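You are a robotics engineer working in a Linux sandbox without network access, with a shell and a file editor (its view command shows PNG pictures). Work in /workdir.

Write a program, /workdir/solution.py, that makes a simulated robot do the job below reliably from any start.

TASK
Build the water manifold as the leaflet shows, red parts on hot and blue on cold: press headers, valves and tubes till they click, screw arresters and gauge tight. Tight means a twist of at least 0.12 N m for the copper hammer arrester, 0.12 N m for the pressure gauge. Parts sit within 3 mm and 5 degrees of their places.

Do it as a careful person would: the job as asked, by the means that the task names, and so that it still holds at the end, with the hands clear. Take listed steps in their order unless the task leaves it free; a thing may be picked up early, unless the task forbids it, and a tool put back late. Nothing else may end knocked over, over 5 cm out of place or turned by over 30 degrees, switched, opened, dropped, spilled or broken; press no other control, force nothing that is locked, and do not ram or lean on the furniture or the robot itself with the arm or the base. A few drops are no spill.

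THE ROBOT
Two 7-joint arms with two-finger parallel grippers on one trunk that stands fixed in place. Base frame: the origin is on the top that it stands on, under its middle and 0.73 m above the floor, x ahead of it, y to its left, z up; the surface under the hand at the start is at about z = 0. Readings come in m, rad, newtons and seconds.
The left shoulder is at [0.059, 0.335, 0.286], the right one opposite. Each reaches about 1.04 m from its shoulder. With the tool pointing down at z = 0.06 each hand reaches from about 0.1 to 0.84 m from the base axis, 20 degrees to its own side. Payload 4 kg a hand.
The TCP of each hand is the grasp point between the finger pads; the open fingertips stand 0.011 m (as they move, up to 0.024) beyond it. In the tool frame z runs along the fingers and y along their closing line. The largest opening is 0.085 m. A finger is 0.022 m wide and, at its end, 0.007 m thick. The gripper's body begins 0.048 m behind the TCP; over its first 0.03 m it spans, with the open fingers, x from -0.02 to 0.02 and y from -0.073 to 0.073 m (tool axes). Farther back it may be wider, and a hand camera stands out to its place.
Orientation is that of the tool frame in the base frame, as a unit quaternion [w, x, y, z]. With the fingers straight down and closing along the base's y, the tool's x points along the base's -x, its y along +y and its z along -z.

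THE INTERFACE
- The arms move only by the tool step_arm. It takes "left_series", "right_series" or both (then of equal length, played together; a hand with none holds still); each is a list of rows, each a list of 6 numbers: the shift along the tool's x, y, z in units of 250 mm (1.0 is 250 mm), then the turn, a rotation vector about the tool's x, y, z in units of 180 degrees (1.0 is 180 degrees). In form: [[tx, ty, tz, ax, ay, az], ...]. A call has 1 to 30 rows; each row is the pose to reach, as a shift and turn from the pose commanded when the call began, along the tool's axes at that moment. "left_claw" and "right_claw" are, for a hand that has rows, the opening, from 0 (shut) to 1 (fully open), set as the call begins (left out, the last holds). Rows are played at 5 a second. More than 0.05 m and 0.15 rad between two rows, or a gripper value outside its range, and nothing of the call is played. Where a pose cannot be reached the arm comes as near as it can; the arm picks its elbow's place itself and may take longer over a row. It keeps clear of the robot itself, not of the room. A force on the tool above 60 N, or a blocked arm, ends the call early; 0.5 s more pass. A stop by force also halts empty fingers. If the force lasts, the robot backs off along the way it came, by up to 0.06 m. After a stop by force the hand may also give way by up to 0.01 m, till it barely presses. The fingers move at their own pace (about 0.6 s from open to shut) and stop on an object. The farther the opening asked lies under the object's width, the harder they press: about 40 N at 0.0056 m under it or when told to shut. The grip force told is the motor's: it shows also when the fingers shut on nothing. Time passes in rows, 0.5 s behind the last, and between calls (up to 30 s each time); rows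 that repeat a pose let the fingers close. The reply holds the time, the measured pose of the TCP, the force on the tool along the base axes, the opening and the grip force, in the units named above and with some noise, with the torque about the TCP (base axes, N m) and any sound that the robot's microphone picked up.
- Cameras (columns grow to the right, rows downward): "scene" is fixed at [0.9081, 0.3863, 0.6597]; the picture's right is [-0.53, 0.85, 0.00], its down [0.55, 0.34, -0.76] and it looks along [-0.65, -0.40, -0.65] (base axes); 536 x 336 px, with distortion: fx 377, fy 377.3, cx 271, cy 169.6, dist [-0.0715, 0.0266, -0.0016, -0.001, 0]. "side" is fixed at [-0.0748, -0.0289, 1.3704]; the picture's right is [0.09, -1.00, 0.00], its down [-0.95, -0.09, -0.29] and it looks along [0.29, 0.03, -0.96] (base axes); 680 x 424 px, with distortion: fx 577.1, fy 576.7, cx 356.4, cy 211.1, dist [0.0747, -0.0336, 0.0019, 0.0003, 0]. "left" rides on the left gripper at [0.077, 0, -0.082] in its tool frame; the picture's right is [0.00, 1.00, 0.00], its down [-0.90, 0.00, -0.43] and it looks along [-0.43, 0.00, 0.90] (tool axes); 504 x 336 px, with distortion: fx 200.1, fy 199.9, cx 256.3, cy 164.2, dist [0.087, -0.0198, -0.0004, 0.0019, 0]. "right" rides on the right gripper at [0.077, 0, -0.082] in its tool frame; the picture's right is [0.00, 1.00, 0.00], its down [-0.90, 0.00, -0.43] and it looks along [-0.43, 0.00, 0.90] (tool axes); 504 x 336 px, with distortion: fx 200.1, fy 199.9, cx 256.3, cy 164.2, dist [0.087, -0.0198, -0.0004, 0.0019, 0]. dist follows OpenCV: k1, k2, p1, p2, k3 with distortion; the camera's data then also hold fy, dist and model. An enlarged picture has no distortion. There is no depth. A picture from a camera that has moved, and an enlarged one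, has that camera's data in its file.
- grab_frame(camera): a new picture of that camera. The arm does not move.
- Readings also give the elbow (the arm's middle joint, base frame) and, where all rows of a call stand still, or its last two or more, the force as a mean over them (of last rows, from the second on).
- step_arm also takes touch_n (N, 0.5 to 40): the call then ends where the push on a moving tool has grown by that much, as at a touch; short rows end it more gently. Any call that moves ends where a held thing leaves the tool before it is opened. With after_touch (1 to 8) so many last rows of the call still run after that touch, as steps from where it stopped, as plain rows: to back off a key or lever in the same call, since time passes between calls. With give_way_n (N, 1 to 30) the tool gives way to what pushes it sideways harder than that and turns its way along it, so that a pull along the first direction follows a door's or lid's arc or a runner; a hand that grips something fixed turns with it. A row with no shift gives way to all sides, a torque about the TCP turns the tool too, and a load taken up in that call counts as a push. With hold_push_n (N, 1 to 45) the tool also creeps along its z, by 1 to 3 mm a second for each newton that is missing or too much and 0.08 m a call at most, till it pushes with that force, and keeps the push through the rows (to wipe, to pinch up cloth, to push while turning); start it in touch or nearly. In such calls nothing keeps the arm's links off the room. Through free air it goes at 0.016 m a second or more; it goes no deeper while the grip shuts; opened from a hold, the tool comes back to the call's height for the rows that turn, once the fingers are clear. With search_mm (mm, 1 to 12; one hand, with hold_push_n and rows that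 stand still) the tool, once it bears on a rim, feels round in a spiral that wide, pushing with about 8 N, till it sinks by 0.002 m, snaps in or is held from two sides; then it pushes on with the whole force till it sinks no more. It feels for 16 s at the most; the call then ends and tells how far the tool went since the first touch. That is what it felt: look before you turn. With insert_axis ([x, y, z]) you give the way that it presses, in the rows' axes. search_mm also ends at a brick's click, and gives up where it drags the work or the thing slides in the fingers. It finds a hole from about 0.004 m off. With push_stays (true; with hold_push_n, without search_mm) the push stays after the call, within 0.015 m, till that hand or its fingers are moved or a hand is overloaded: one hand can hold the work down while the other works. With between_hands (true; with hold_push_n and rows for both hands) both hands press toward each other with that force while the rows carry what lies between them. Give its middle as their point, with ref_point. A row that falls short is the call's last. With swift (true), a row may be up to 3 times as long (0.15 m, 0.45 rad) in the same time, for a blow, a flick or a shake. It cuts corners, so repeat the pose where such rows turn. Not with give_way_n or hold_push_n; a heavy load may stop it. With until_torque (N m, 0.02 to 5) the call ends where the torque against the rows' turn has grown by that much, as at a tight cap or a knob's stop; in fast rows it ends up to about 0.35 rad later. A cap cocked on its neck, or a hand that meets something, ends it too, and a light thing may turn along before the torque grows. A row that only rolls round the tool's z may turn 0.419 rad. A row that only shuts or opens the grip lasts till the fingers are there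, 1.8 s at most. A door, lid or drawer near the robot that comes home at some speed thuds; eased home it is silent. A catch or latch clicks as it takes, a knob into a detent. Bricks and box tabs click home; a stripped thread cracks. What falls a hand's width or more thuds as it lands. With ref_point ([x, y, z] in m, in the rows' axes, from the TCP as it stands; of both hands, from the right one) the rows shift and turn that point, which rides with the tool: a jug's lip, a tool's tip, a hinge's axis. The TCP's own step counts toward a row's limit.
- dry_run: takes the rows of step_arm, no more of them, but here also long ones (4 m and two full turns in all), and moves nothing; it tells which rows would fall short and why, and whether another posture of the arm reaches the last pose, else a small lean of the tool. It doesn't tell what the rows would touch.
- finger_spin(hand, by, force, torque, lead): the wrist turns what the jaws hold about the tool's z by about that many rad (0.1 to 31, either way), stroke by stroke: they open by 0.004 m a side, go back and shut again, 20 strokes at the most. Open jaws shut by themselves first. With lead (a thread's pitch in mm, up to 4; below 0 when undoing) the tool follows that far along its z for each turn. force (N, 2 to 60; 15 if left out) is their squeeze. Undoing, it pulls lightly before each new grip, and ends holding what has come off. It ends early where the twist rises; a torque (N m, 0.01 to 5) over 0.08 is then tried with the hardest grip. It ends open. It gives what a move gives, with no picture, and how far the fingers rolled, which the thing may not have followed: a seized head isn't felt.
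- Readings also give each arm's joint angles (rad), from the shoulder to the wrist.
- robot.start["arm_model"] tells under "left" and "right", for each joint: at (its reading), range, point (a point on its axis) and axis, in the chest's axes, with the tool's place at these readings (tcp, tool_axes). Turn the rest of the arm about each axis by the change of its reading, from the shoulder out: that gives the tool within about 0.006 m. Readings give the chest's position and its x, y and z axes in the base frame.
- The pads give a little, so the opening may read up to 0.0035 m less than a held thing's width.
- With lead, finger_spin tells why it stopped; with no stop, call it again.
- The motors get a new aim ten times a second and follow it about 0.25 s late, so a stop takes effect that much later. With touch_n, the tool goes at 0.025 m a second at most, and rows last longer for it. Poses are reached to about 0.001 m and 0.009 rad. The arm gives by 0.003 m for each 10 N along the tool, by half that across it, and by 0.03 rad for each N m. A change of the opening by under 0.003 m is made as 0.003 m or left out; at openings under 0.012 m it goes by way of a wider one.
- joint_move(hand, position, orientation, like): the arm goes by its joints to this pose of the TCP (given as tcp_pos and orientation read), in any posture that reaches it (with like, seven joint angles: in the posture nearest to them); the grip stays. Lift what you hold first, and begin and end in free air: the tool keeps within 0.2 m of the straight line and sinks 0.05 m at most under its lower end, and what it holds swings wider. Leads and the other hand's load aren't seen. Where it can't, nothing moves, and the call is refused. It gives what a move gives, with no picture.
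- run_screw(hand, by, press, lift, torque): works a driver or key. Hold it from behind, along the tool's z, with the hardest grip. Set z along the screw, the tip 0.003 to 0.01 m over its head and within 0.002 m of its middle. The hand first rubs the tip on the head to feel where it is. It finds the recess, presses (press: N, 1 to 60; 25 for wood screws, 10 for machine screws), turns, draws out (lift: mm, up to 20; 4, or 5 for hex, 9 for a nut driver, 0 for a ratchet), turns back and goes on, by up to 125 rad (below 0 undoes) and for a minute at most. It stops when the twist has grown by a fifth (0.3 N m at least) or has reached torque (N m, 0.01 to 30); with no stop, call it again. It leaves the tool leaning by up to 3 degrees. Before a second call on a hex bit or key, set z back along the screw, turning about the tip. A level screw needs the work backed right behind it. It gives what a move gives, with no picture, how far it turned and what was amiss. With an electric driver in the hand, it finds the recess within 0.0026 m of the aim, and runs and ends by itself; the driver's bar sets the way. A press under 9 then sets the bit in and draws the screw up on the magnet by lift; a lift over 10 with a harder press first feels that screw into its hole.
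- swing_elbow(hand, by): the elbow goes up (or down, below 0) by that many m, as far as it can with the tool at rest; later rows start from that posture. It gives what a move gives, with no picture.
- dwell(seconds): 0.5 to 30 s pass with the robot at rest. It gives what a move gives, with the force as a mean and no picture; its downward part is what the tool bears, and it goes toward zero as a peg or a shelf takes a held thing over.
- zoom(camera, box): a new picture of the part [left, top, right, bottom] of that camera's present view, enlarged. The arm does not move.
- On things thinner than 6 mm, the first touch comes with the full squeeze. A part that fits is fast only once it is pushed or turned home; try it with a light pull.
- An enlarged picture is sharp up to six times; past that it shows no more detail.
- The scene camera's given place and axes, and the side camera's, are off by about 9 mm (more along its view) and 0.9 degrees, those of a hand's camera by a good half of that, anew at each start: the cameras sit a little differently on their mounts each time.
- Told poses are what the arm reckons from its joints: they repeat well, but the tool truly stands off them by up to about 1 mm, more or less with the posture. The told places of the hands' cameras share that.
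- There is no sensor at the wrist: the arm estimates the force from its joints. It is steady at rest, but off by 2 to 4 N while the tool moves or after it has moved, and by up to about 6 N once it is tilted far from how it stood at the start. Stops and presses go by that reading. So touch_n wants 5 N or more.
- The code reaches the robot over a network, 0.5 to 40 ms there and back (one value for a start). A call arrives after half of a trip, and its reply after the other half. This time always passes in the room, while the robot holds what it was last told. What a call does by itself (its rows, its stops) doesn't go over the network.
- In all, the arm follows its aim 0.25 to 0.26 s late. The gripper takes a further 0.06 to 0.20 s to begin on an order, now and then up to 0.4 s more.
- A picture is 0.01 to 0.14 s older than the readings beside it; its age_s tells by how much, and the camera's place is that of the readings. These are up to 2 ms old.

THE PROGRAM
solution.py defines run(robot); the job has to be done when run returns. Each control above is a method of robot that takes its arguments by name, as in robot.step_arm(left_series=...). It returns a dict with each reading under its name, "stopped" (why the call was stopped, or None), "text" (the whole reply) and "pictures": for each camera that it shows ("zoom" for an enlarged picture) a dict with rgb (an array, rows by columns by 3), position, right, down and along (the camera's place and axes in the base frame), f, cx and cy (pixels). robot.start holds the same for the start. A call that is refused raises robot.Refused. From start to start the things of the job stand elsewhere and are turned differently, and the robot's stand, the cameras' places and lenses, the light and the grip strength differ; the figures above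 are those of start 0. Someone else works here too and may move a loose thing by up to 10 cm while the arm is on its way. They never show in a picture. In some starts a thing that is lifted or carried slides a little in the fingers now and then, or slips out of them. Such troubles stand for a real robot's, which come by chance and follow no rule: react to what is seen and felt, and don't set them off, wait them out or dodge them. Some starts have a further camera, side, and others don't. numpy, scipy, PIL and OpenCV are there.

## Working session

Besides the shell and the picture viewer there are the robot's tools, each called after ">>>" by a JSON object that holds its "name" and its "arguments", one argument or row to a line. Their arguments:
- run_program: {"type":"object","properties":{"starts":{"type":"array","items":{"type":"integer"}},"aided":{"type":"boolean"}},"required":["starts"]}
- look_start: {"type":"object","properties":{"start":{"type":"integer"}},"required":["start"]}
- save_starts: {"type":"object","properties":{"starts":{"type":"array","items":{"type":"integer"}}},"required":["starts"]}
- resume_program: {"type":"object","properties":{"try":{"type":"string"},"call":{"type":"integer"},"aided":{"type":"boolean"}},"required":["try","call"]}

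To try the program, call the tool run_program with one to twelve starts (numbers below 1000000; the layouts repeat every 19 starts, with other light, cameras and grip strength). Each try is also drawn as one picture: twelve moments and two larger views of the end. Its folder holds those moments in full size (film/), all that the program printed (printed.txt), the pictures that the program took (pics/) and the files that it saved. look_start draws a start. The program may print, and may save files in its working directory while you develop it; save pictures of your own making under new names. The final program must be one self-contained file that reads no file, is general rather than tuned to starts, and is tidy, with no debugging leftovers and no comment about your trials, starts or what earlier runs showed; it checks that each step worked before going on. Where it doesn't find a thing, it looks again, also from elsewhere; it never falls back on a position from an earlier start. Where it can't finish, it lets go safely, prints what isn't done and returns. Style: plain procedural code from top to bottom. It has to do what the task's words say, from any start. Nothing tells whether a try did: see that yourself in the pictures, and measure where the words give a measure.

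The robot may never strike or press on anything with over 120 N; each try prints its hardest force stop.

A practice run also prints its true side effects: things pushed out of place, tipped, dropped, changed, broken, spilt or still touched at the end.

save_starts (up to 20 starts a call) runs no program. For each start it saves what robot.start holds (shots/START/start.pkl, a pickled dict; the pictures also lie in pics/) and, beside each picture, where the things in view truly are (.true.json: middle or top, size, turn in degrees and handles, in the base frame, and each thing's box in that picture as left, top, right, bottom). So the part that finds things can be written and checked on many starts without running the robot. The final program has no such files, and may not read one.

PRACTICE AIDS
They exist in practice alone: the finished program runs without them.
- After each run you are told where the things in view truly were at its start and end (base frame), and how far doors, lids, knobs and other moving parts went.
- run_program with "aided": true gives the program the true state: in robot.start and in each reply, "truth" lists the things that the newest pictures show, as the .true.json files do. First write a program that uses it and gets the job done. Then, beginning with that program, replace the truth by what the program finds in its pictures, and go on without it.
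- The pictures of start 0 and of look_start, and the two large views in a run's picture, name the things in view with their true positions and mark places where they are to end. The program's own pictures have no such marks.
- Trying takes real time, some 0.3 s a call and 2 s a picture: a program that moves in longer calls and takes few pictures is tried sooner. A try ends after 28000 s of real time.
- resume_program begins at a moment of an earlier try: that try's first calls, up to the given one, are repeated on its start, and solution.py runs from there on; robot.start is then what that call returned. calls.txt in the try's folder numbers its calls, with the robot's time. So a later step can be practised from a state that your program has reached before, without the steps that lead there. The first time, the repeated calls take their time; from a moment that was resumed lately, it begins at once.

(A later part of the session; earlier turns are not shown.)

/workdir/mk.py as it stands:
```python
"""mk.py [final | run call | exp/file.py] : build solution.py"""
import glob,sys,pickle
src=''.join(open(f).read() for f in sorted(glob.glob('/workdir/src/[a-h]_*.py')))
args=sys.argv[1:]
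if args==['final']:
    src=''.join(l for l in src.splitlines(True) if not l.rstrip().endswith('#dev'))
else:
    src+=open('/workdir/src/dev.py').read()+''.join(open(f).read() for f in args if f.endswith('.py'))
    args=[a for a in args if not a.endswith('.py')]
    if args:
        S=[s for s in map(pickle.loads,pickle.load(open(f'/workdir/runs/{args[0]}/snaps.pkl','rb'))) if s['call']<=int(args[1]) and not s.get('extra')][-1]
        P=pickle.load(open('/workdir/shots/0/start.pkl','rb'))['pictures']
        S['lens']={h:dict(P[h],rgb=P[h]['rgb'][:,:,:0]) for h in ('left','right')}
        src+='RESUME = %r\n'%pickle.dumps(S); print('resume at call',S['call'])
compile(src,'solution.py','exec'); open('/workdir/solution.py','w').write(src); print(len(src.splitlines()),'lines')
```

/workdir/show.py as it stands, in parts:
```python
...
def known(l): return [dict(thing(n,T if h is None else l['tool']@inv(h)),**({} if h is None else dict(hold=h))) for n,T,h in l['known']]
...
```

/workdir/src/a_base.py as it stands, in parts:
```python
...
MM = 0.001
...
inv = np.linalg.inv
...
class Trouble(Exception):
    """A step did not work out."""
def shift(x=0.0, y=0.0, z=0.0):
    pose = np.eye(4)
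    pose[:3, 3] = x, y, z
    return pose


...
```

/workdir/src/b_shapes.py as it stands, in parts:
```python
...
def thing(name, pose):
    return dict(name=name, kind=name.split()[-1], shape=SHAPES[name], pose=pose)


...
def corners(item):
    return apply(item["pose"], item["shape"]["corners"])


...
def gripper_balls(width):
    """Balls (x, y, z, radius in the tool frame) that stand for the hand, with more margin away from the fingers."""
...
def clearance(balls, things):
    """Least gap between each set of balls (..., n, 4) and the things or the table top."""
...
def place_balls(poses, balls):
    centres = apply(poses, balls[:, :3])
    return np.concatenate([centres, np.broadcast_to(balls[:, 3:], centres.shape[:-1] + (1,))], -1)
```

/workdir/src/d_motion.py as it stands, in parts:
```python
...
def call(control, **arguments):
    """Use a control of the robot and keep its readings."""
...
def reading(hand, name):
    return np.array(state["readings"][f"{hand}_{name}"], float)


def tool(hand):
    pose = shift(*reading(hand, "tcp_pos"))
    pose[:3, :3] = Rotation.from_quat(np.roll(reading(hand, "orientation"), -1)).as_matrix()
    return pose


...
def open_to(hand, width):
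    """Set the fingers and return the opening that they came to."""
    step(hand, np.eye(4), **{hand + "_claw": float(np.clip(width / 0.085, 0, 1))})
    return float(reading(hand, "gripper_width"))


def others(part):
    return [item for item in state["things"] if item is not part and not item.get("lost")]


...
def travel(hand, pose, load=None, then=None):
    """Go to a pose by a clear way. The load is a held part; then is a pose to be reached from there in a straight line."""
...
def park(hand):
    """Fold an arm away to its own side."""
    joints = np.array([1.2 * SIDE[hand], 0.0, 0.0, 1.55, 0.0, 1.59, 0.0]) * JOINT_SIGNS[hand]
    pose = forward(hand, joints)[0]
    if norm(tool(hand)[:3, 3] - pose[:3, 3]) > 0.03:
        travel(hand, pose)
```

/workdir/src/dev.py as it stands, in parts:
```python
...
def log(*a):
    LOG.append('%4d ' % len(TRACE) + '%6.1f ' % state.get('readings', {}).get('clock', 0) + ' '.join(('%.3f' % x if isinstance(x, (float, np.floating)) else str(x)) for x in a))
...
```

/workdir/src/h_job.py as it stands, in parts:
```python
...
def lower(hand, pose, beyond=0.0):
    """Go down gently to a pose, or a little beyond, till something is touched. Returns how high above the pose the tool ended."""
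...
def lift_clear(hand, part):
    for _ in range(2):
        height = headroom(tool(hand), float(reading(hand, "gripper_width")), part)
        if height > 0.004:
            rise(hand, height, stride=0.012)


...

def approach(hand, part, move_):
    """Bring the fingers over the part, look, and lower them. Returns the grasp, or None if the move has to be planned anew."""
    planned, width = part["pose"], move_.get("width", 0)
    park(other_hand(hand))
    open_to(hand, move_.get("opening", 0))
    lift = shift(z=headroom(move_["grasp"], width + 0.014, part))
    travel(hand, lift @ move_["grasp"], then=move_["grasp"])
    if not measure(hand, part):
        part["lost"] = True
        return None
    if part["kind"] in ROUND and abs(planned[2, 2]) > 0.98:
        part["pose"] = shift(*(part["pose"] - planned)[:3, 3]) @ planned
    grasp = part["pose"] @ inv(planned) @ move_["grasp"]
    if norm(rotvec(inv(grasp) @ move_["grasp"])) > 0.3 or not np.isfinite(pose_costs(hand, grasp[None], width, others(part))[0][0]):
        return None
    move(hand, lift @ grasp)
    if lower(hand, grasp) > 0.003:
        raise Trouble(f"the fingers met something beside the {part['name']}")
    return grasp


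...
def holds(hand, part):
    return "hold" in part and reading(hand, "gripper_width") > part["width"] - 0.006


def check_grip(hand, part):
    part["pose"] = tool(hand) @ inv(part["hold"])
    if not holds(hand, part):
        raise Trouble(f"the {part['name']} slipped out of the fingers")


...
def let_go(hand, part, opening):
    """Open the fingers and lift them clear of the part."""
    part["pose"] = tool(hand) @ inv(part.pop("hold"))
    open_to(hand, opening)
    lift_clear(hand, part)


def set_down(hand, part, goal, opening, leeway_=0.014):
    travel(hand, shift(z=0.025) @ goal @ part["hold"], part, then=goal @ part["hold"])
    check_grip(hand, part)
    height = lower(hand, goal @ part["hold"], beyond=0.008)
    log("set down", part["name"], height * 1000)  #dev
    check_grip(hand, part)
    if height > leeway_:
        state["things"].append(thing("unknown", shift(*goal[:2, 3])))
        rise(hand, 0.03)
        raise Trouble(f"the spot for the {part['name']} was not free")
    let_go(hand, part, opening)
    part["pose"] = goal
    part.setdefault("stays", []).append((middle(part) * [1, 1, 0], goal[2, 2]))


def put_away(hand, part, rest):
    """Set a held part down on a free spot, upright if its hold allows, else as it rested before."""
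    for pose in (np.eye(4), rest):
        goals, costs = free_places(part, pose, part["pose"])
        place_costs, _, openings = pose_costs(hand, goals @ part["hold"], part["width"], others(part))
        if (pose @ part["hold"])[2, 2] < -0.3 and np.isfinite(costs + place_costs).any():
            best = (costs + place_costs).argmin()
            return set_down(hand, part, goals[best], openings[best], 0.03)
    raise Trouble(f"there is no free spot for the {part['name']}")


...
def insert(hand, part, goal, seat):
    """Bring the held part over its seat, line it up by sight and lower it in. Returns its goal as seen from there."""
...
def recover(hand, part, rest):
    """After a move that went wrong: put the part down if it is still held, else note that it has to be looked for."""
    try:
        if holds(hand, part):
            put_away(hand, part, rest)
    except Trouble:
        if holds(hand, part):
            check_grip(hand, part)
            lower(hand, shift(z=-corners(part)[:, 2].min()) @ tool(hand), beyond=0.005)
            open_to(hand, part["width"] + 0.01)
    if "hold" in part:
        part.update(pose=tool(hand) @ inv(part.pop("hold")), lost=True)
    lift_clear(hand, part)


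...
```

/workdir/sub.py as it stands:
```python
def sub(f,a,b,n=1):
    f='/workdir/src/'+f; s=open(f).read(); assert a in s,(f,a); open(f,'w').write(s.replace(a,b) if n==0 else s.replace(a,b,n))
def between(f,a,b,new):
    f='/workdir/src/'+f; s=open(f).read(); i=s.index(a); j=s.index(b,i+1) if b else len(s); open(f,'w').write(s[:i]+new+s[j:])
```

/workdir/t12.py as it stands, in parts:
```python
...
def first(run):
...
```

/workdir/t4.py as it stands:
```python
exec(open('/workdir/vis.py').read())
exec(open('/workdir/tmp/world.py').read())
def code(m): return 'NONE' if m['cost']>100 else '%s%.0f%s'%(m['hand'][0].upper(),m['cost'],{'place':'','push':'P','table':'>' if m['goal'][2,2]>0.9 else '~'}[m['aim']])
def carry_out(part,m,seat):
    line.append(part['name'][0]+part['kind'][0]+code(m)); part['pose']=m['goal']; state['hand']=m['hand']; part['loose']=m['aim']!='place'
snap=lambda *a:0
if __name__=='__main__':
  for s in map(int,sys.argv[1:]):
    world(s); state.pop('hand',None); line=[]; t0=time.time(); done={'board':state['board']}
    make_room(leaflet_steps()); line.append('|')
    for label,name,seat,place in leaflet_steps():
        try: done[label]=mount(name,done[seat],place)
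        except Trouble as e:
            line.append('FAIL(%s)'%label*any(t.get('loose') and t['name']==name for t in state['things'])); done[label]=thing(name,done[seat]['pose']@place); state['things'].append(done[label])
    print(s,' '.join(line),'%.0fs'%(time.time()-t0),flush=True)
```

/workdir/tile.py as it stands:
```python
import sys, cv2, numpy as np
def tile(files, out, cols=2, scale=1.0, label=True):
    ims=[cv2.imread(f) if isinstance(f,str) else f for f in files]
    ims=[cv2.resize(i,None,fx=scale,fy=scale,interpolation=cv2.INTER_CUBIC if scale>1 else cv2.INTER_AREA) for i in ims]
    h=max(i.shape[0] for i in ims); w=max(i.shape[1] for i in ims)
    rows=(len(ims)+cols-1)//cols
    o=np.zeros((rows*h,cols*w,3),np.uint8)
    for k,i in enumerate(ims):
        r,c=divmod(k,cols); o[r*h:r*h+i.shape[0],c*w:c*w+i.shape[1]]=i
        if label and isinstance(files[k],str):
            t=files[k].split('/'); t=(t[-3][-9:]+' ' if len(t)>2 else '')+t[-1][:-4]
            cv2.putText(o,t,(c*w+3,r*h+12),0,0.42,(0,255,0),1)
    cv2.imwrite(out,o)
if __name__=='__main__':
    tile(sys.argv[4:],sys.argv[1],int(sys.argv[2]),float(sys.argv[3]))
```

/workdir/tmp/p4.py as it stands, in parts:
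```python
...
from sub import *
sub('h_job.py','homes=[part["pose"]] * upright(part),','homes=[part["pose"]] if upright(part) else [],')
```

```bash
cd /workdir; sed -n 232,275p runs/026_start5031/trace.txt | cut -c1-220; echo; tail -22 runs/026_start5012/log.txt | cut -c1-220; grep -n -B8 -A22 "left the tool" runs/026_start5012/trace.txt | cut -c1-220
```

```text
 232  811.1 step_a l {'left_claw': 0.611} (434.0 480.4 50.0 | 106.9 -59.8 -179.9) F[0.3, -1.5, -0.4] w51.8  
 233  812.6 step_a l  (434.0 480.1 100.7 | 106.9 -59.8 -179.9) F[0.2, -1.8, -2.8] w51.8  
 234  813.5 step_a l {'left_claw': 0.611} (434.1 480.1 100.3 | 106.9 -59.8 -179.9) F[0.2, -1.8, -2.8] w51.8  
 235  815.7 step_a l  (434.1 480.1 150.8 | 106.8 -59.7 -179.9) F[0.8, -0.5, -1.1] w51.8  
 236  829.5 joint_ l  (429.2 497.1 151.0 | -89.8 0.1 179.8) F[-1.3, -1.5, -0.8] w51.8  
 237  830.6 step_a l  (428.7 497.0 100.7 | -89.8 0.1 179.8) F[-1.0, -1.3, -0.8] w51.8  
 238 zoom pic 53
 239  831.6 step_a l  (428.6 496.9 100.5 | -89.4 0.1 179.8) F[-0.8, -1.4, -1.0] w51.8  
 240  834.3 step_a l {'touch_n': 8} (429.7 496.6 45.0 | -89.4 0.1 179.8) F[-1.7, -0.3, -0.3] w51.8  
 241  835.8 step_a l {'left_claw': 0.0} (429.6 496.7 45.0 | -89.4 0.1 179.8) F[-1.9, -0.2, 0.0] w38.2  
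 242  837.0 step_a l  (429.6 496.9 79.8 | -89.4 0.1 179.8) F[-2.0, -1.1, -1.0] w25.9 stopped in row 3 (left hand): the held thing left the tool; the commanded pose is now the measured one 
 243  838.5 step_a l  (429.6 497.2 139.5 | -89.4 0.1 179.9) F[-0.5, -0.2, -3.2] w25.9  
 244  840.2 joint_ l  (476.6 519.8 219.6 | -80.0 0.2 -180.0) F[-1.3, 0.5, -1.6] w25.9  
 245 zoom pic 54
 246 zoom pic 55
 247  845.1 joint_ l  (383.1 533.3 219.1 | 19.7 0.0 179.9) F[0.1, -0.8, -1.6] w25.9  
 248 zoom pic 56
 249 zoom pic 57
 250  852.4 joint_ l  (414.8 433.5 218.6 | 119.9 0.2 -180.0) F[-0.9, -0.5, -1.6] w25.9  
 251 zoom pic 58
 252 zoom pic 59
 253  880.1 joint_ l  (320.1 488.4 218.7 | 160.1 -0.2 -179.7) F[-0.6, 0.1, -2.9] w25.9  
 254 zoom pic 60
 255 zoom pic 61
 256  885.0 joint_ l  (377.7 354.4 218.5 | 60.0 0.1 -179.9) F[-1.1, 1.2, -3.1] w25.9  
 257 zoom pic 62
 258 zoom pic 63
 259  891.3 joint_ l  (518.0 435.7 218.9 | -40.1 0.1 180.0) F[-1.8, 0.0, -2.0] w25.9  
 260 zoom pic 64
 261 zoom pic 65
 262  896.9 joint_ l  (546.5 592.9 219.0 | -119.8 -0.3 180.0) F[-0.5, -0.4, -2.5] w25.6  
 263 zoom pic 66
 264 zoom pic 67
 265  900.5 joint_ l  (372.5 635.4 218.9 | -40.0 0.0 180.0) F[-0.1, 0.2, -1.6] w25.6  
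 266 zoom pic 68
 267 zoom pic 69
 268  927.8 joint_ l  (274.7 482.4 277.6 | -20.0 -0.1 179.9) F[-0.2, 1.1, -2.3] w25.6  
 269 zoom pic 70
 270 zoom pic 71
 271  933.0 joint_ l  (482.6 675.2 277.5 | 79.7 -0.1 -179.9) F[-2.1, -0.3, -3.0] w25.6  
 272 zoom pic 72
 273 zoom pic 73
 274  937.9 joint_ l  (297.1 746.0 278.0 | 179.9 -0.0 179.9) F[0.1, -0.2, -2.7] w25.6  
 275 zoom pic 74

 256  907.0 move blue valve table left 1.718 (442.4 518.0 27.5 | -80.0 30.0 180.0) -> (434.8 526.5 -0.0 | -20.0 0.0 0.0)
 261  918.2 measure blue valve 0.930 0.935 (-0.8 -0.2 0.2 | -0.0 -0.2 0.1) E[-0.2 0.1 -0.2 y10 t90 z[-7, 28]]
 264  922.7 grip blue valve 38.100 E[0.8 0.1 -0.2 y10 t90 z[-7, 28]]
 269  935.9 set down blue valve -0.244
 271  938.5 move blue valve place left 0.634 (440.7 524.4 44.9 | 70.0 0.0 -180.0) -> (327.9 481.8 52.0 | 180.0 -0.0 0.0)
 276  951.7 measure blue valve 0.899 0.851 (-0.9 -1.0 -0.0 | -0.1 -0.0 -0.0) E[-0.5 -0.3 -0.0 y71 t0 z[0, 60]]
 279  956.5 grip blue valve 38.100 E[-0.5 -0.3 -0.0 y71 t0 z[0, 60]]
 283  970.3 hold [0.83 0.73 0.63] (-0.0 -0.0 0.0 | 0.0 0.0 0.0) E[-0.6 0.4 -0.5 y-89 t0 z[91, 152]]
 283  970.3 handle 0 0.610 0.610
 283  970.3 seat blue header 0.922 (-0.1 0.3 -0.0 | 0.0 -0.0 -0.0) E[-0.2 0.1 -0.5 y-90 t0 z[18, 69]]
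 285  973.4 touch blue valve (-0.0 0.2 1.1 | 0.2 -0.2 -0.0)
 286  975.3 pressed 30 snap (321.5 482.1 96.6 | -89.8 0.2 179.5) [-5.5 -2.3 30.4]
 289  978.4 fastened blue valve True E[-0.5 0.1 -0.0 y-89 t0 z[52, 112]]
 289  978.4 move blue valve table left 3.056 (459.1 125.1 27.5 | 128.2 20.0 180.0) -> (435.0 616.5 -0.0 | 180.0 0.0 0.0)
 293  986.4 measure blue valve 0.918 0.859 (-1.3 -0.4 -0.3 | -0.0 1.0 -0.3) E[-0.3 0.5 -0.2 y-141 t90 z[-7, 28]]
 296  990.2 grip blue valve 38.100 E[-1.3 -0.5 -0.2 y-139 t90 z[-7, 29]]
 301 1013.2 TROUBLE the left arm was stopped on its way: stopped (left hand): the held thing left the tool; the commanded pose is now the measured one
 311 1029.4 sightings []
 326 1070.2 sightings []
 361 1173.7 sightings []
 397 1260.8 sightings []
 440 1367.4 sightings []
293- 293 zoom pic 52
294- 294  987.1 step_a l  (459.6 124.8 68.4 | 129.1 19.8 179.8) F[-0.6, 0.3, -0.7] w52.2  
295- 295  989.3 step_a l {'touch_n': 8} (459.8 125.1 27.5 | 129.1 19.8 179.8) F[-1.4, 0.3, -1.2] w52.2  
296- 296  990.2 step_a l {'left_claw': 0.0} (460.4 125.5 27.4 | 129.1 19.8 179.9) F[-2.0, 0.3, -1.3] w38.1  
297- 297  991.3 step_a l  (460.2 125.7 62.5 | 129.1 19.8 179.9) F[-0.6, -0.3, -2.7] w38.1  
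298- 298  999.9 joint_ l  (453.7 244.0 74.7 | -144.8 9.1 -179.5) F[-2.2, -0.3, -1.5] w38.1  
299- 299 1004.2 joint_ l  (447.6 363.2 74.9 | -58.2 22.1 -166.8) F[-1.3, 0.4, -0.7] w38.1  
300- 300 1008.9 joint_ l  (440.4 480.9 74.7 | 19.4 -7.9 -133.4) F[-0.2, 0.5, 0.1] w38.1  
301: 301 1013.2 joint_ l  (438.7 570.4 66.5 | 91.4 -64.9 -167.2) F[-0.9, 1.6, 1.5] w23.1 stopped (left hand): the held thing left the tool; the commanded pose is now the measured one 
302- 302 1014.9 step_a l  (438.6 571.7 132.0 | 91.2 -64.9 -166.9) F[-2.1, 1.9, -0.4] w23.1  
303- 303 1018.2 joint_ l  (499.6 574.6 216.9 | 140.3 -0.1 -180.0) F[-2.3, 1.2, -1.5] w23.1  
304- 304 zoom pic 53
305- 305 zoom pic 54
306- 306 1021.3 joint_ l  (423.8 642.4 217.2 | -140.2 -0.1 -179.9) F[-2.0, -0.6, -2.3] w23.1  
307- 307 zoom pic 55
308- 308 zoom pic 56
309- 309 1029.4 joint_ l  (396.0 529.5 216.7 | 39.9 -0.1 -179.9) F[-2.7, -1.0, -1.0] w23.1  
310- 310 zoom pic 57
311- 311 zoom pic 58
312- 312 1053.5 joint_ l  (309.1 567.8 216.8 | 100.1 -0.0 -179.8) F[-1.5, 0.8, -2.4] w23.1  
313- 313 zoom pic 59
314- 314 zoom pic 60
315- 315 1057.8 joint_ l  (375.7 461.0 217.1 | 0.1 0.2 -180.0) F[-2.1, 0.1, -1.9] w23.1  
316- 316 zoom pic 61
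317- 317 zoom pic 62
318- 318 1063.6 joint_ l  (541.8 528.1 216.5 | -100.0 0.0 -180.0) F[-1.6, 0.4, -1.6] w23.1  
319- 319 zoom pic 63
320- 320 zoom pic 64
321- 321 1065.5 joint_ l  (541.4 681.2 217.0 | -100.0 0.2 180.0) F[-1.7, 0.3, -2.2] w23.1  
322- 322 zoom pic 65
323- 323 zoom pic 66
```

View /workdir/runs/026_start5031/film.png

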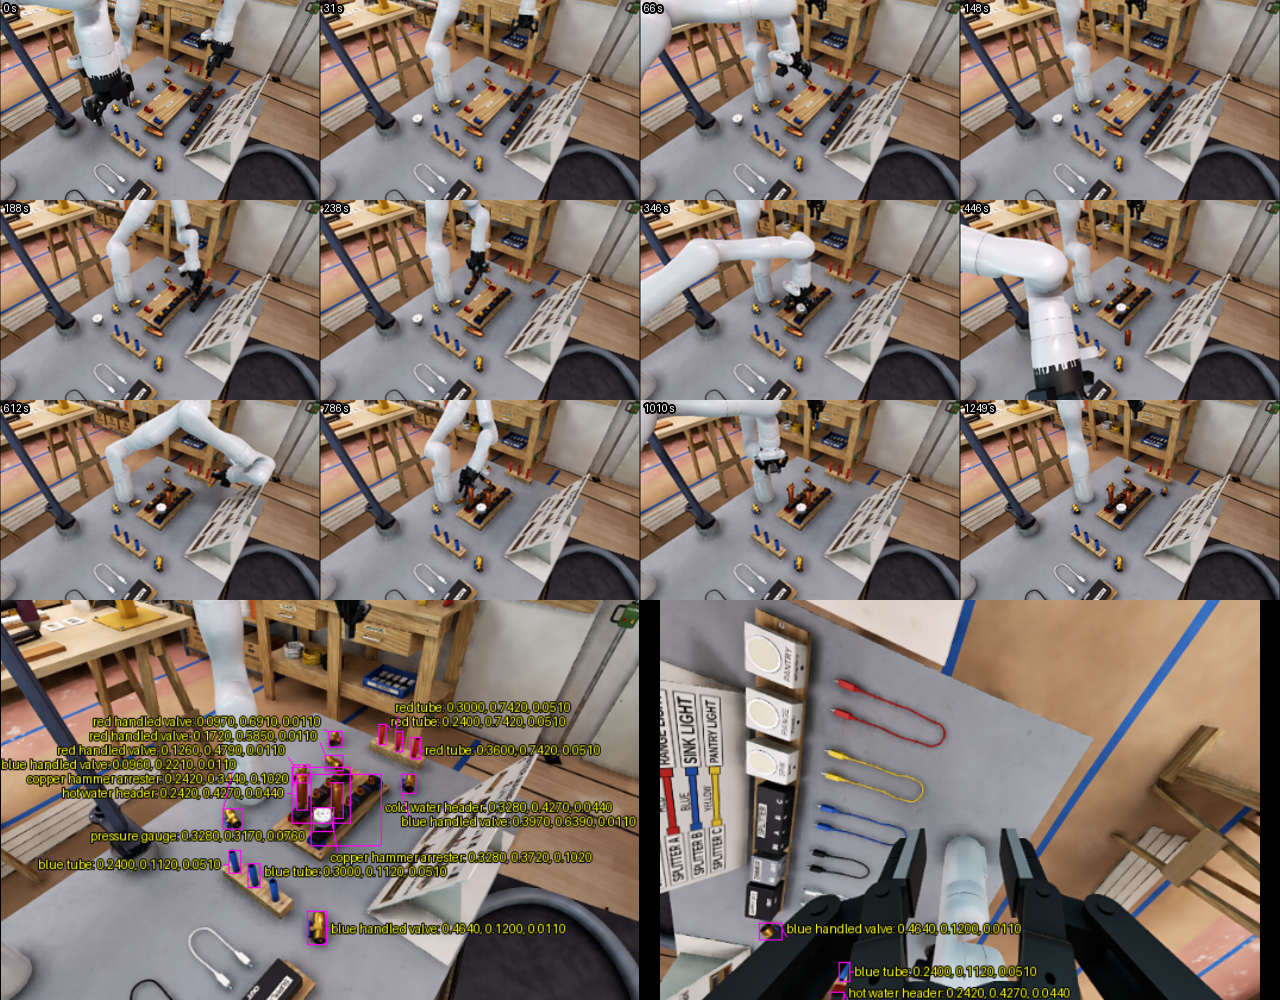

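```bash
cd /workdir; grep -h "left the tool" runs/02[3-6]*/trace.txt | grep -o " w[0-9.]* " | sort | uniq -c; cat vis.py | head -20; cat > t16.py <<'E'
exec(open('/workdir/vis.py').read())
def P(x,y,z,a,b,c):
    T=shift(x*MM,y*MM,z*MM); T[:3,:3]=Rotation.from_euler('ZYX',[a,b,c],degrees=True).as_matrix(); return T
st=[thing('stand',np.eye(4))]
for T in (P(143.5,298.7,72.4,-118.2,32.6,156.0),P(144.6,297.0,71.7,-118.6,32.6,155.8),P(144.3,301.8,31.3,-118.2,32.7,155.9)):
    for w in (0,0.02,0.03,0.045):
        B=place_balls(T[None],gripper_balls(w))[0]
        g=clearance(B[:,None],st); k=g.argmin()
        print(w,round(g.min()*1000,1),gripper_balls(w)[k]*1000,B[k]*1000)
E
python t16.py
```

```text
     22  w0.0 
      1  w14.1 
      1  w20.4 
      1  w23.1 
      1  w25.9 
      1  w7.9 
import pickle,sys,glob,os
os.chdir('/workdir')
for f in sorted(glob.glob('src/[a-h]_*.py'))+['src/dev.py']: exec(compile(open(f).read(),f,'exec'))
from tile import tile
from truths import truth
def load(run,n=None):
    L=pickle.load(open(f'runs/{run}/pics.pkl','rb'))[:n]; state['mount']={l['hand']:l.get('mount0',l.get('mount')) for l in L}; state['things']=[thing('stand',np.eye(4))]
    out=[]
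    for l in L:
        p=prepare(l['hand'],l['tool'],l['width'],l); p['tag']=l['tag']; p['src']=l; out.append(p)
    return out
def draw(p,things=(),cls=False):
    im=np.ascontiguousarray(p['raw'][:,:,::-1])
    if cls:
        pal=dict(red=(0,0,255),copper=(0,110,255),brass=(0,255,255),wood=(0,120,0),blue=(255,0,0),dark=(120,0,120),white=(255,255,255))
        st=np.stack([p['colours'][k]*(0.6 if k in('table','wood') else 1) for k in pal],-1)
        im=(np.array(list(pal.values()))[st.argmax(-1)]*np.stack([p['colours'][k] for k in pal],-1).max(-1)[...,None]/255).astype(np.uint8)
    for t in things:
        for s in t['shape']['solids']:
            h=cv2.convexHull((project(p,apply(t['pose'],s['points'])).clip(-2000,2000)*16).astype(np.int32))
0 3.4 [ -9.  59. -76.  14.] [103.038 271.884 155.957  14.   ]
0.02 3.4 [ -9.  59. -76.  14.] [103.038 271.884 155.957  14.   ]
0.03 3.4 [ -9.  59. -76.  14.] [103.038 271.884 155.957  14.   ]
0.045 -2.5 [ -9.     45.5   -26.093  11.   ] [109.023 299.904 112.921  11.   ]
0 5.2 [ -9.  59. -76.  14.] [104.218 270.273 155.324  14.   ]
0.02 5.2 [ -9.  59. -76.  14.] [104.218 270.273 155.324  14.   ]
0.03 5.2 [ -9.  59. -76.  14.] [104.218 270.273 155.324  14.   ]
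0.045 -0.6 [ -9.     45.5   -26.093  11.   ] [110.234 298.323 112.312  11.   ]
0 7.6 [ -9.  59. -76.  14.] [103.903 274.759 114.816  14.   ]
0.02 4.7 [ 11.    -17.     24.504   0.   ] [152.266 304.992   0.693   0.   ]
0.03 2.8 [ -9.     38.    -24.186  11.   ] [116.415 302.3    67.798  11.   ]
0.045 -3.3 [ -9.     45.5   -26.093  11.   ] [109.841 302.881  71.84   11.   ]
```

```bash
cd /workdir; grep -n -B12 -A14 "sits turned" runs/026_start5029/log.txt | cut -c1-220; for s in 5012 5015 5017 5028 5029 5031 5034 5050 5053 5023 5024 5025; do echo $s $(grep -h "calibration" runs/026_start$s/log.txt | awk '{print $4}'); done
```

```text
163- 451 1304.8 measure red valve 0.908 0.868 (-0.5 -0.2 -0.3 | -0.0 0.4 -0.1) E[0.4 0.7 -0.2 y18 t90 z[-7, 28]]
164- 454 1308.6 grip red valve 38.000 E[1.4 -0.3 -0.2 y18 t90 z[-7, 28]]
165- 460 1321.2 set down red valve 0.035
166- 462 1323.6 move red valve table left 3.233 (440.0 409.6 27.5 | -100.0 20.0 180.0) -> (435.0 236.6 -0.0 | -20.0 0.0 0.0)
167- 467 1336.6 measure red valve 0.880 0.932 (-0.5 -0.2 -1.0 | 0.0 -0.2 0.1) E[-0.4 -0.4 -0.2 y-10 t90 z[-7, 28]]
168- 470 1341.2 grip red valve 38.000 E[0.6 -0.4 -0.2 y-10 t90 z[-7, 28]]
169- 475 1356.3 set down red valve 0.188
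170- 477 1359.1 move red valve place right 1.498 (440.9 234.5 44.9 | 70.0 0.0 -180.0) -> (242.1 309.9 52.0 | 180.0 -0.0 -0.0)
171- 483 1378.7 measure red valve 0.864 0.888 (-1.0 -0.3 -0.0 | 0.1 -0.0 -0.0) E[-0.2 0.5 -0.0 y71 t0 z[0, 60]]
172- 486 1384.0 grip red valve 38.000 E[-0.2 -0.5 -0.0 y71 t1 z[0, 60]]
173- 492 1404.8 hold [0.45 0.37 0.29] (-0.0 0.0 -0.0 | -0.0 -0.0 0.0) E[-0.1 -3.8 -2.9 y-90 t2 z[93, 154]]
174- 492 1404.8 handle -12 0.445 0.283
175: 492 1404.8 TROUBLE the red valve sits turned in the fingers
176- 497 1427.7 set down red valve -2.635
177- 499 1430.1 move red valve place right 0.801 (110.8 144.7 45.0 | -110.0 0.0 -180.0) -> (242.1 309.9 52.0 | 180.0 -0.0 -0.0)
178- 502 1440.1 measure red valve 0.929 0.856 (-1.3 -3.6 -0.0 | 1.3 0.0 0.0) E[-0.6 -0.1 0.0 y70 t0 z[0, 60]]
179- 505 1444.8 grip red valve 37.600 E[0.4 -0.1 0.0 y71 t1 z[0, 60]]
180- 511 1470.4 hold [0.66 0.56 0.52] (-0.0 0.0 -0.0 | 0.0 0.0 0.0) E[-0.0 -0.1 -0.3 y-90 t1 z[91, 151]]
181- 511 1470.4 handle 2 0.498 0.498
182- 511 1470.4 seat red header 0.876 (0.5 -0.7 0.0 | 0.0 -0.0 0.0) E[0.5 -0.2 -0.5 y-90 t0 z[18, 69]]
183- 513 1473.5 touch red valve (0.5 -0.4 1.5 | 0.2 -0.2 0.0)
184- 514 1475.4 pressed 30 snap (235.8 310.0 96.2 | 90.2 -0.6 -179.5) [ -2.3 -12.2  29.1]
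185- 518 1479.8 fastened red valve True E[0.2 0.3 0.0 y-90 t0 z[52, 112]]
186- 518 1479.8 move blue tube place right 0.377 (300.1 -88.2 78.6 | -60.5 0.0 -180.0) -> (328.2 228.2 94.0 | 179.9 -0.0 -0.0)
187- 522 1490.4 measure blue tube 0.908 0.705 (-0.1 -0.1 -0.0 | 2.6 0.0 -0.0) E[0.2 -0.1 -0.0 y-90 t0 z[6, 96]]
188- 525 1495.2 grip blue tube 15.600 E[0.2 -0.1 -0.0 y-90 t0 z[6, 96]]
189- 531 1509.9 hold [0.85 0.77 0.64] (0.0 0.0 -0.0 | -0.0 -0.0 -0.0) E[0.6 -0.1 0.6 y-89 t0 z[132, 223]]
5012 0.993
5015 0.920
5017 0.996
5028 0.996
5029 0.997
5031 0.993
5034 0.964
5050 0.993
5053 0.977
5023 0.989
5024 0.994
5025 0.988
```

```bash
cd /workdir; cp -r src old/src_026; cat > tmp/e.py <<'E'
import sys; sys.path.insert(0,'/workdir')
from sub import *
sub('h_job.py','''def approach(hand, part, move_):''','''def ready_fingers(hand, width):
    """Set the empty fingers for the next move; where there is no room for that, the arm folds away first."""
    gaps = [clearance(place_balls(tool(hand)[None], gripper_balls(opening)), others(None))[0]
            for opening in np.linspace(reading(hand, "gripper_width"), width, 4)]
    if min(gaps) < min(gaps[0] - 0.001, 0.005):
        log("no room to open", np.array(gaps) * 1000)  #dev
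        park(hand)
    open_to(hand, width)


def approach(hand, part, move_):''')
sub('h_job.py','''    open_to(hand, move_.get("opening", 0))
''','''    ready_fingers(hand, move_.get("opening", 0))
''')
sub('h_job.py','''    return "hold" in part and reading(hand, "gripper_width") > part["width"] - 0.006
''','''    return "hold" in part and reading(hand, "gripper_width") > 0.003
''')
sub('h_job.py','''    if not holds(hand, part):
        raise Trouble(f"the {part['name']} slipped out of the fingers")''','''    if abs(reading(hand, "gripper_width") - part["width"]) > 0.006:
        raise Trouble(f"the {part['name']} slipped in the fingers")''')
sub('h_job.py','''def set_down(hand, part, goal, opening, leeway_=0.014):
    travel(hand, shift(z=0.025) @ goal''','''def set_down(hand, part, goal, opening, slack=0.0):
    """Put the held part on the table. The slack is how much further it may stand out of the fingers than is known."""
    travel(hand, shift(z=0.025 + slack) @ goal''')
sub('h_job.py','''    if height > leeway_:''','''    if height > 0.014 + slack:''')
sub('h_job.py','''def put_away(hand, part, rest):''','''def put_away(hand, part, rest, width):''')
sub('h_job.py','''goals @ part["hold"], part["width"], others(part))''','''goals @ part["hold"], width, others(part))''')
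sub('h_job.py','''openings[best], 0.03)''','''openings[best], slack=0.035)''')
sub('h_job.py','''    """After a move that went wrong: put the part down if it is still held, else note that it has to be looked for."""
    try:
        if holds(hand, part):
            put_away(hand, part, rest)
    except Trouble:
        if holds(hand, part):
            check_grip(hand, part)
            lower(hand, shift(z=-corners(part)[:, 2].min()) @ tool(hand), beyond=0.005)
            open_to(hand, part["width"] + 0.01)
    if "hold" in part:
        part.update(pose=tool(hand) @ inv(part.pop("hold")), lost=True)
    lift_clear(hand, part)
''','''    """After a move that went wrong: put the part down if it is still held, and note whether it has to be looked for.
    The closing fingers may have caught a slipping part again, in a hold that is not known."""
    taken = part.get("width")
    for last in (False, False, True):
        if "hold" in part:
            call("dwell", seconds=0.5)
            part.update(pose=tool(hand) @ inv(part["hold"]), width=float(reading(hand, "gripper_width")))
            part["lost"] = last or abs(part["width"] - taken) > 0.003
        if holds(hand, part) and not last:
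            try:
                put_away(hand, part, rest, max(taken, part["width"]))
            except Trouble as trouble:
                print("Trying again:", trouble)
                log("TROUBLE", trouble)  #dev
        elif holds(hand, part):
            lower(hand, shift(z=-corners(part)[:, 2].min()) @ tool(hand), beyond=0.005)
            let_go(hand, part, max(taken, part["width"]) + 0.01)
        else:
            part.pop("hold", None)
    lift_clear(hand, part)
''')
E
python tmp/e.py; grep -n -A2 "w14.1 \|w20.4 \|w7.9 " runs/02[3-6]*/trace.txt | grep -A1 "left the tool" | cut -c1-170; tail -20 tmp/mock15.txt | cut -c1-220
```

```text
runs/023_start14/trace.txt:121: 121  257.1 step_a r  (494.9 -293.9 84.7 | -145.2 0.0 -179.7) F[-0.9, -1.8, 0.5] w7.9 stopped in row 3 (right hand): the held thing left th
runs/023_start14/trace.txt-122- 122  258.4 step_a r  (494.5 -293.9 128.3 | -145.2 0.0 -179.6) F[-0.1, -0.1, 0.8] w0.0  
--
runs/025_start5003/trace.txt:483: 483 1347.6 step_a r  (378.6 294.0 62.7 | 118.0 -40.0 -179.8) F[0.1, -1.0, -2.1] w14.1 stopped in row 3 (right hand): the held thing left
runs/025_start5003/trace.txt-484- 484 1349.0 step_a r  (378.3 294.1 106.9 | 118.0 -40.0 -179.8) F[-0.6, -1.1, -2.2] w0.0  
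--
runs/025_start5013/trace.txt:98:  98  197.1 step_a l  (409.3 -255.1 84.1 | -70.4 -0.1 179.9) F[0.1, 0.0, -1.9] w20.4 stopped in row 3 (left hand): the held thing left the
runs/025_start5013/trace.txt-99-  99  198.4 step_a l  (409.5 -255.1 126.9 | -70.4 -0.1 179.9) F[-0.2, -1.5, -0.8] w0.0  
  11   20.0 TROUBLE the left arm was stopped on its way: the held thing left the tool
  45   44.0 found again blue header False (93.0 624.8 15.3 | 149.7 -90.0 0.0) 
  45   44.0 move blue header table left 7.345 (116.9 547.2 28.1 | 149.7 -40.0 180.0) -> (75.0 587.0 0.0 | 120.0 0.0 0.0)
  48   48.0 measure blue header 0.900 0.063 (0.0 -0.0 0.0 | 0.0 0.0 0.0) 
  51   54.0 grip blue header 18.500 
  53   58.0 TROUBLE the left hand met something on its way
  72   72.0 found again blue header False (28.0 521.1 15.3 | -48.3 90.0 0.0) 
  72   72.0 move blue header push left 14.309 (75.9 479.2 31.6 | -41.2 -18.7 158.8) -> (4.8 547.2 15.3 | -48.3 90.0 0.0)
  75   76.0 measure blue header 0.900 0.000 (0.0 0.0 0.0 | -0.0 0.0 -0.0) 
  81   86.0 measure blue header 0.900 0.000 (0.0 0.0 0.0 | -0.0 0.0 -0.0) 
  81   86.0 move blue header table right 8.857 (87.3 537.3 26.4 | 131.7 -50.0 -180.0) -> (615.0 77.0 0.0 | 40.0 0.0 0.0)
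  88   98.0 measure blue header 0.900 0.134 (0.0 0.0 0.0 | -0.0 0.0 -0.0) 
  91  104.0 grip blue header 18.500 
  94  110.0 TROUBLE the right arm was stopped on its way: the held thing left the tool
 116  130.0 found again blue header False (436.3 302.6 15.3 | -158.4 -90.0 0.0) 
 116  130.0 move blue header table left 7.920 (481.8 320.7 31.9 | 21.6 0.0 180.0) -> (634.5 93.4 15.3 | 40.0 -90.0 0.0)
 119  134.0 measure blue header 0.900 0.110 (0.0 0.0 0.0 | 0.0 0.0 0.0) 
 122  140.0 grip blue header 18.500 
 123  142.0 TROUBLE the blue header slipped out of the fingers
 148  160.0 found again blue header False (432.3 66.3 15.3 | 107.5 -90.0 0.0) 
```

```bash
cd /workdir; python mk.py 026_start5031 233; (timeout 560 python t15.py 0.12 15:5 18:5 12:5 13:5 15:6 18:6 3:6 4:6 > tmp/mc1.txt 2>&1 &) ; sleep 1
```

```text
resume at call 233
1905 lines
```

>>> {"name": "resume_program", "arguments": {
  "try": "026_start5031",
  "call": 233,
  "aided": true
}}

```text
start 5031: the program ran to its end; ended at 1927 s after 526 calls; force stops 0; side effects: none; picture: runs/027_start5031/film.png
truly, at the start (base frame, m): hot water header middle [0.407, 0.577, 0.015], turned -88.0 degrees; cold water header middle [0.487, 0.407, 0.026], turned -88.0 degrees; copper hammer arrester middle [0.477, 0.676, 0.014], turned -105.0 degrees; copper hammer arrester middle [0.347, 0.234, 0.014], turned -170.0 degrees; pressure gauge middle [0.1, 0.111, 0.024], turned 56.0 degrees; blue handled valve middle [0.143, 0.32, 0.011], turned 165.0 degrees; blue handled valve middle [0.096, 0.221, 0.011], turned -110.0 degrees; blue handled valve middle [0.464, 0.12, 0.011], turned -141.0 degrees; red handled valve middle [0.126, 0.479, 0.011], turned 20.0 degrees; red handled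 valve middle [0.172, 0.585, 0.011], turned 72.0 degrees; red handled valve middle [0.097, 0.691, 0.011], turned 25.0 degrees; red tube middle [0.24, 0.742, 0.051], turned -90.0 degrees; red tube middle [0.3, 0.742, 0.051], turned -90.0 degrees; red tube middle [0.36, 0.742, 0.051], turned -90.0 degrees; blue tube middle [0.24, 0.112, 0.051], turned -90.0 degrees; blue tube middle [0.3, 0.112, 0.051], turned -90.0 degrees
truly, at the end (base frame, m): hot water header middle [0.242, 0.427, 0.044], turned -90.0 degrees; cold water header middle [0.328, 0.427, 0.044], turned -90.0 degrees; copper hammer arrester middle [0.242, 0.344, 0.102], turned -60.0 degrees; copper hammer arrester middle [0.328, 0.372, 0.102], turned -139.0 degrees; pressure gauge middle [0.328, 0.317, 0.076], turned -38.0 degrees; blue handled valve middle [0.322, 0.427, 0.082], turned -91.0 degrees; blue handled valve middle [0.322, 0.482, 0.082], turned -87.0 degrees; blue handled valve middle [0.322, 0.537, 0.082], turned -90.0 degrees; red handled valve middle [0.236, 0.454, 0.082], turned -90.0 degrees; red handled valve middle [0.236, 0.399, 0.082], turned -90.0 degrees; red handled valve middle [0.236, 0.509, 0.082], turned -89.0 degrees; red tube middle [0.242, 0.399, 0.139], turned -150.0 degrees; red tube middle [0.242, 0.454, 0.139], turned -73.0 degrees; red tube middle [0.242, 0.509, 0.139], turned -60.0 degrees; blue tube middle [0.328, 0.537, 0.139], turned 0.0 degrees; blue tube middle [0.328, 0.427, 0.139], turned 0.0 degrees
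Trying again: the blue valve slipped in the fingers
Trying again: the left arm was stopped on its way: stopped (left hand): the held thing left the tool; the commanded pose is now the measured one
Trying again: the left arm was stopped on its way: stopped (left hand): the held thing left the tool; the commanded pose is now the measured one
The manifold is built.
```

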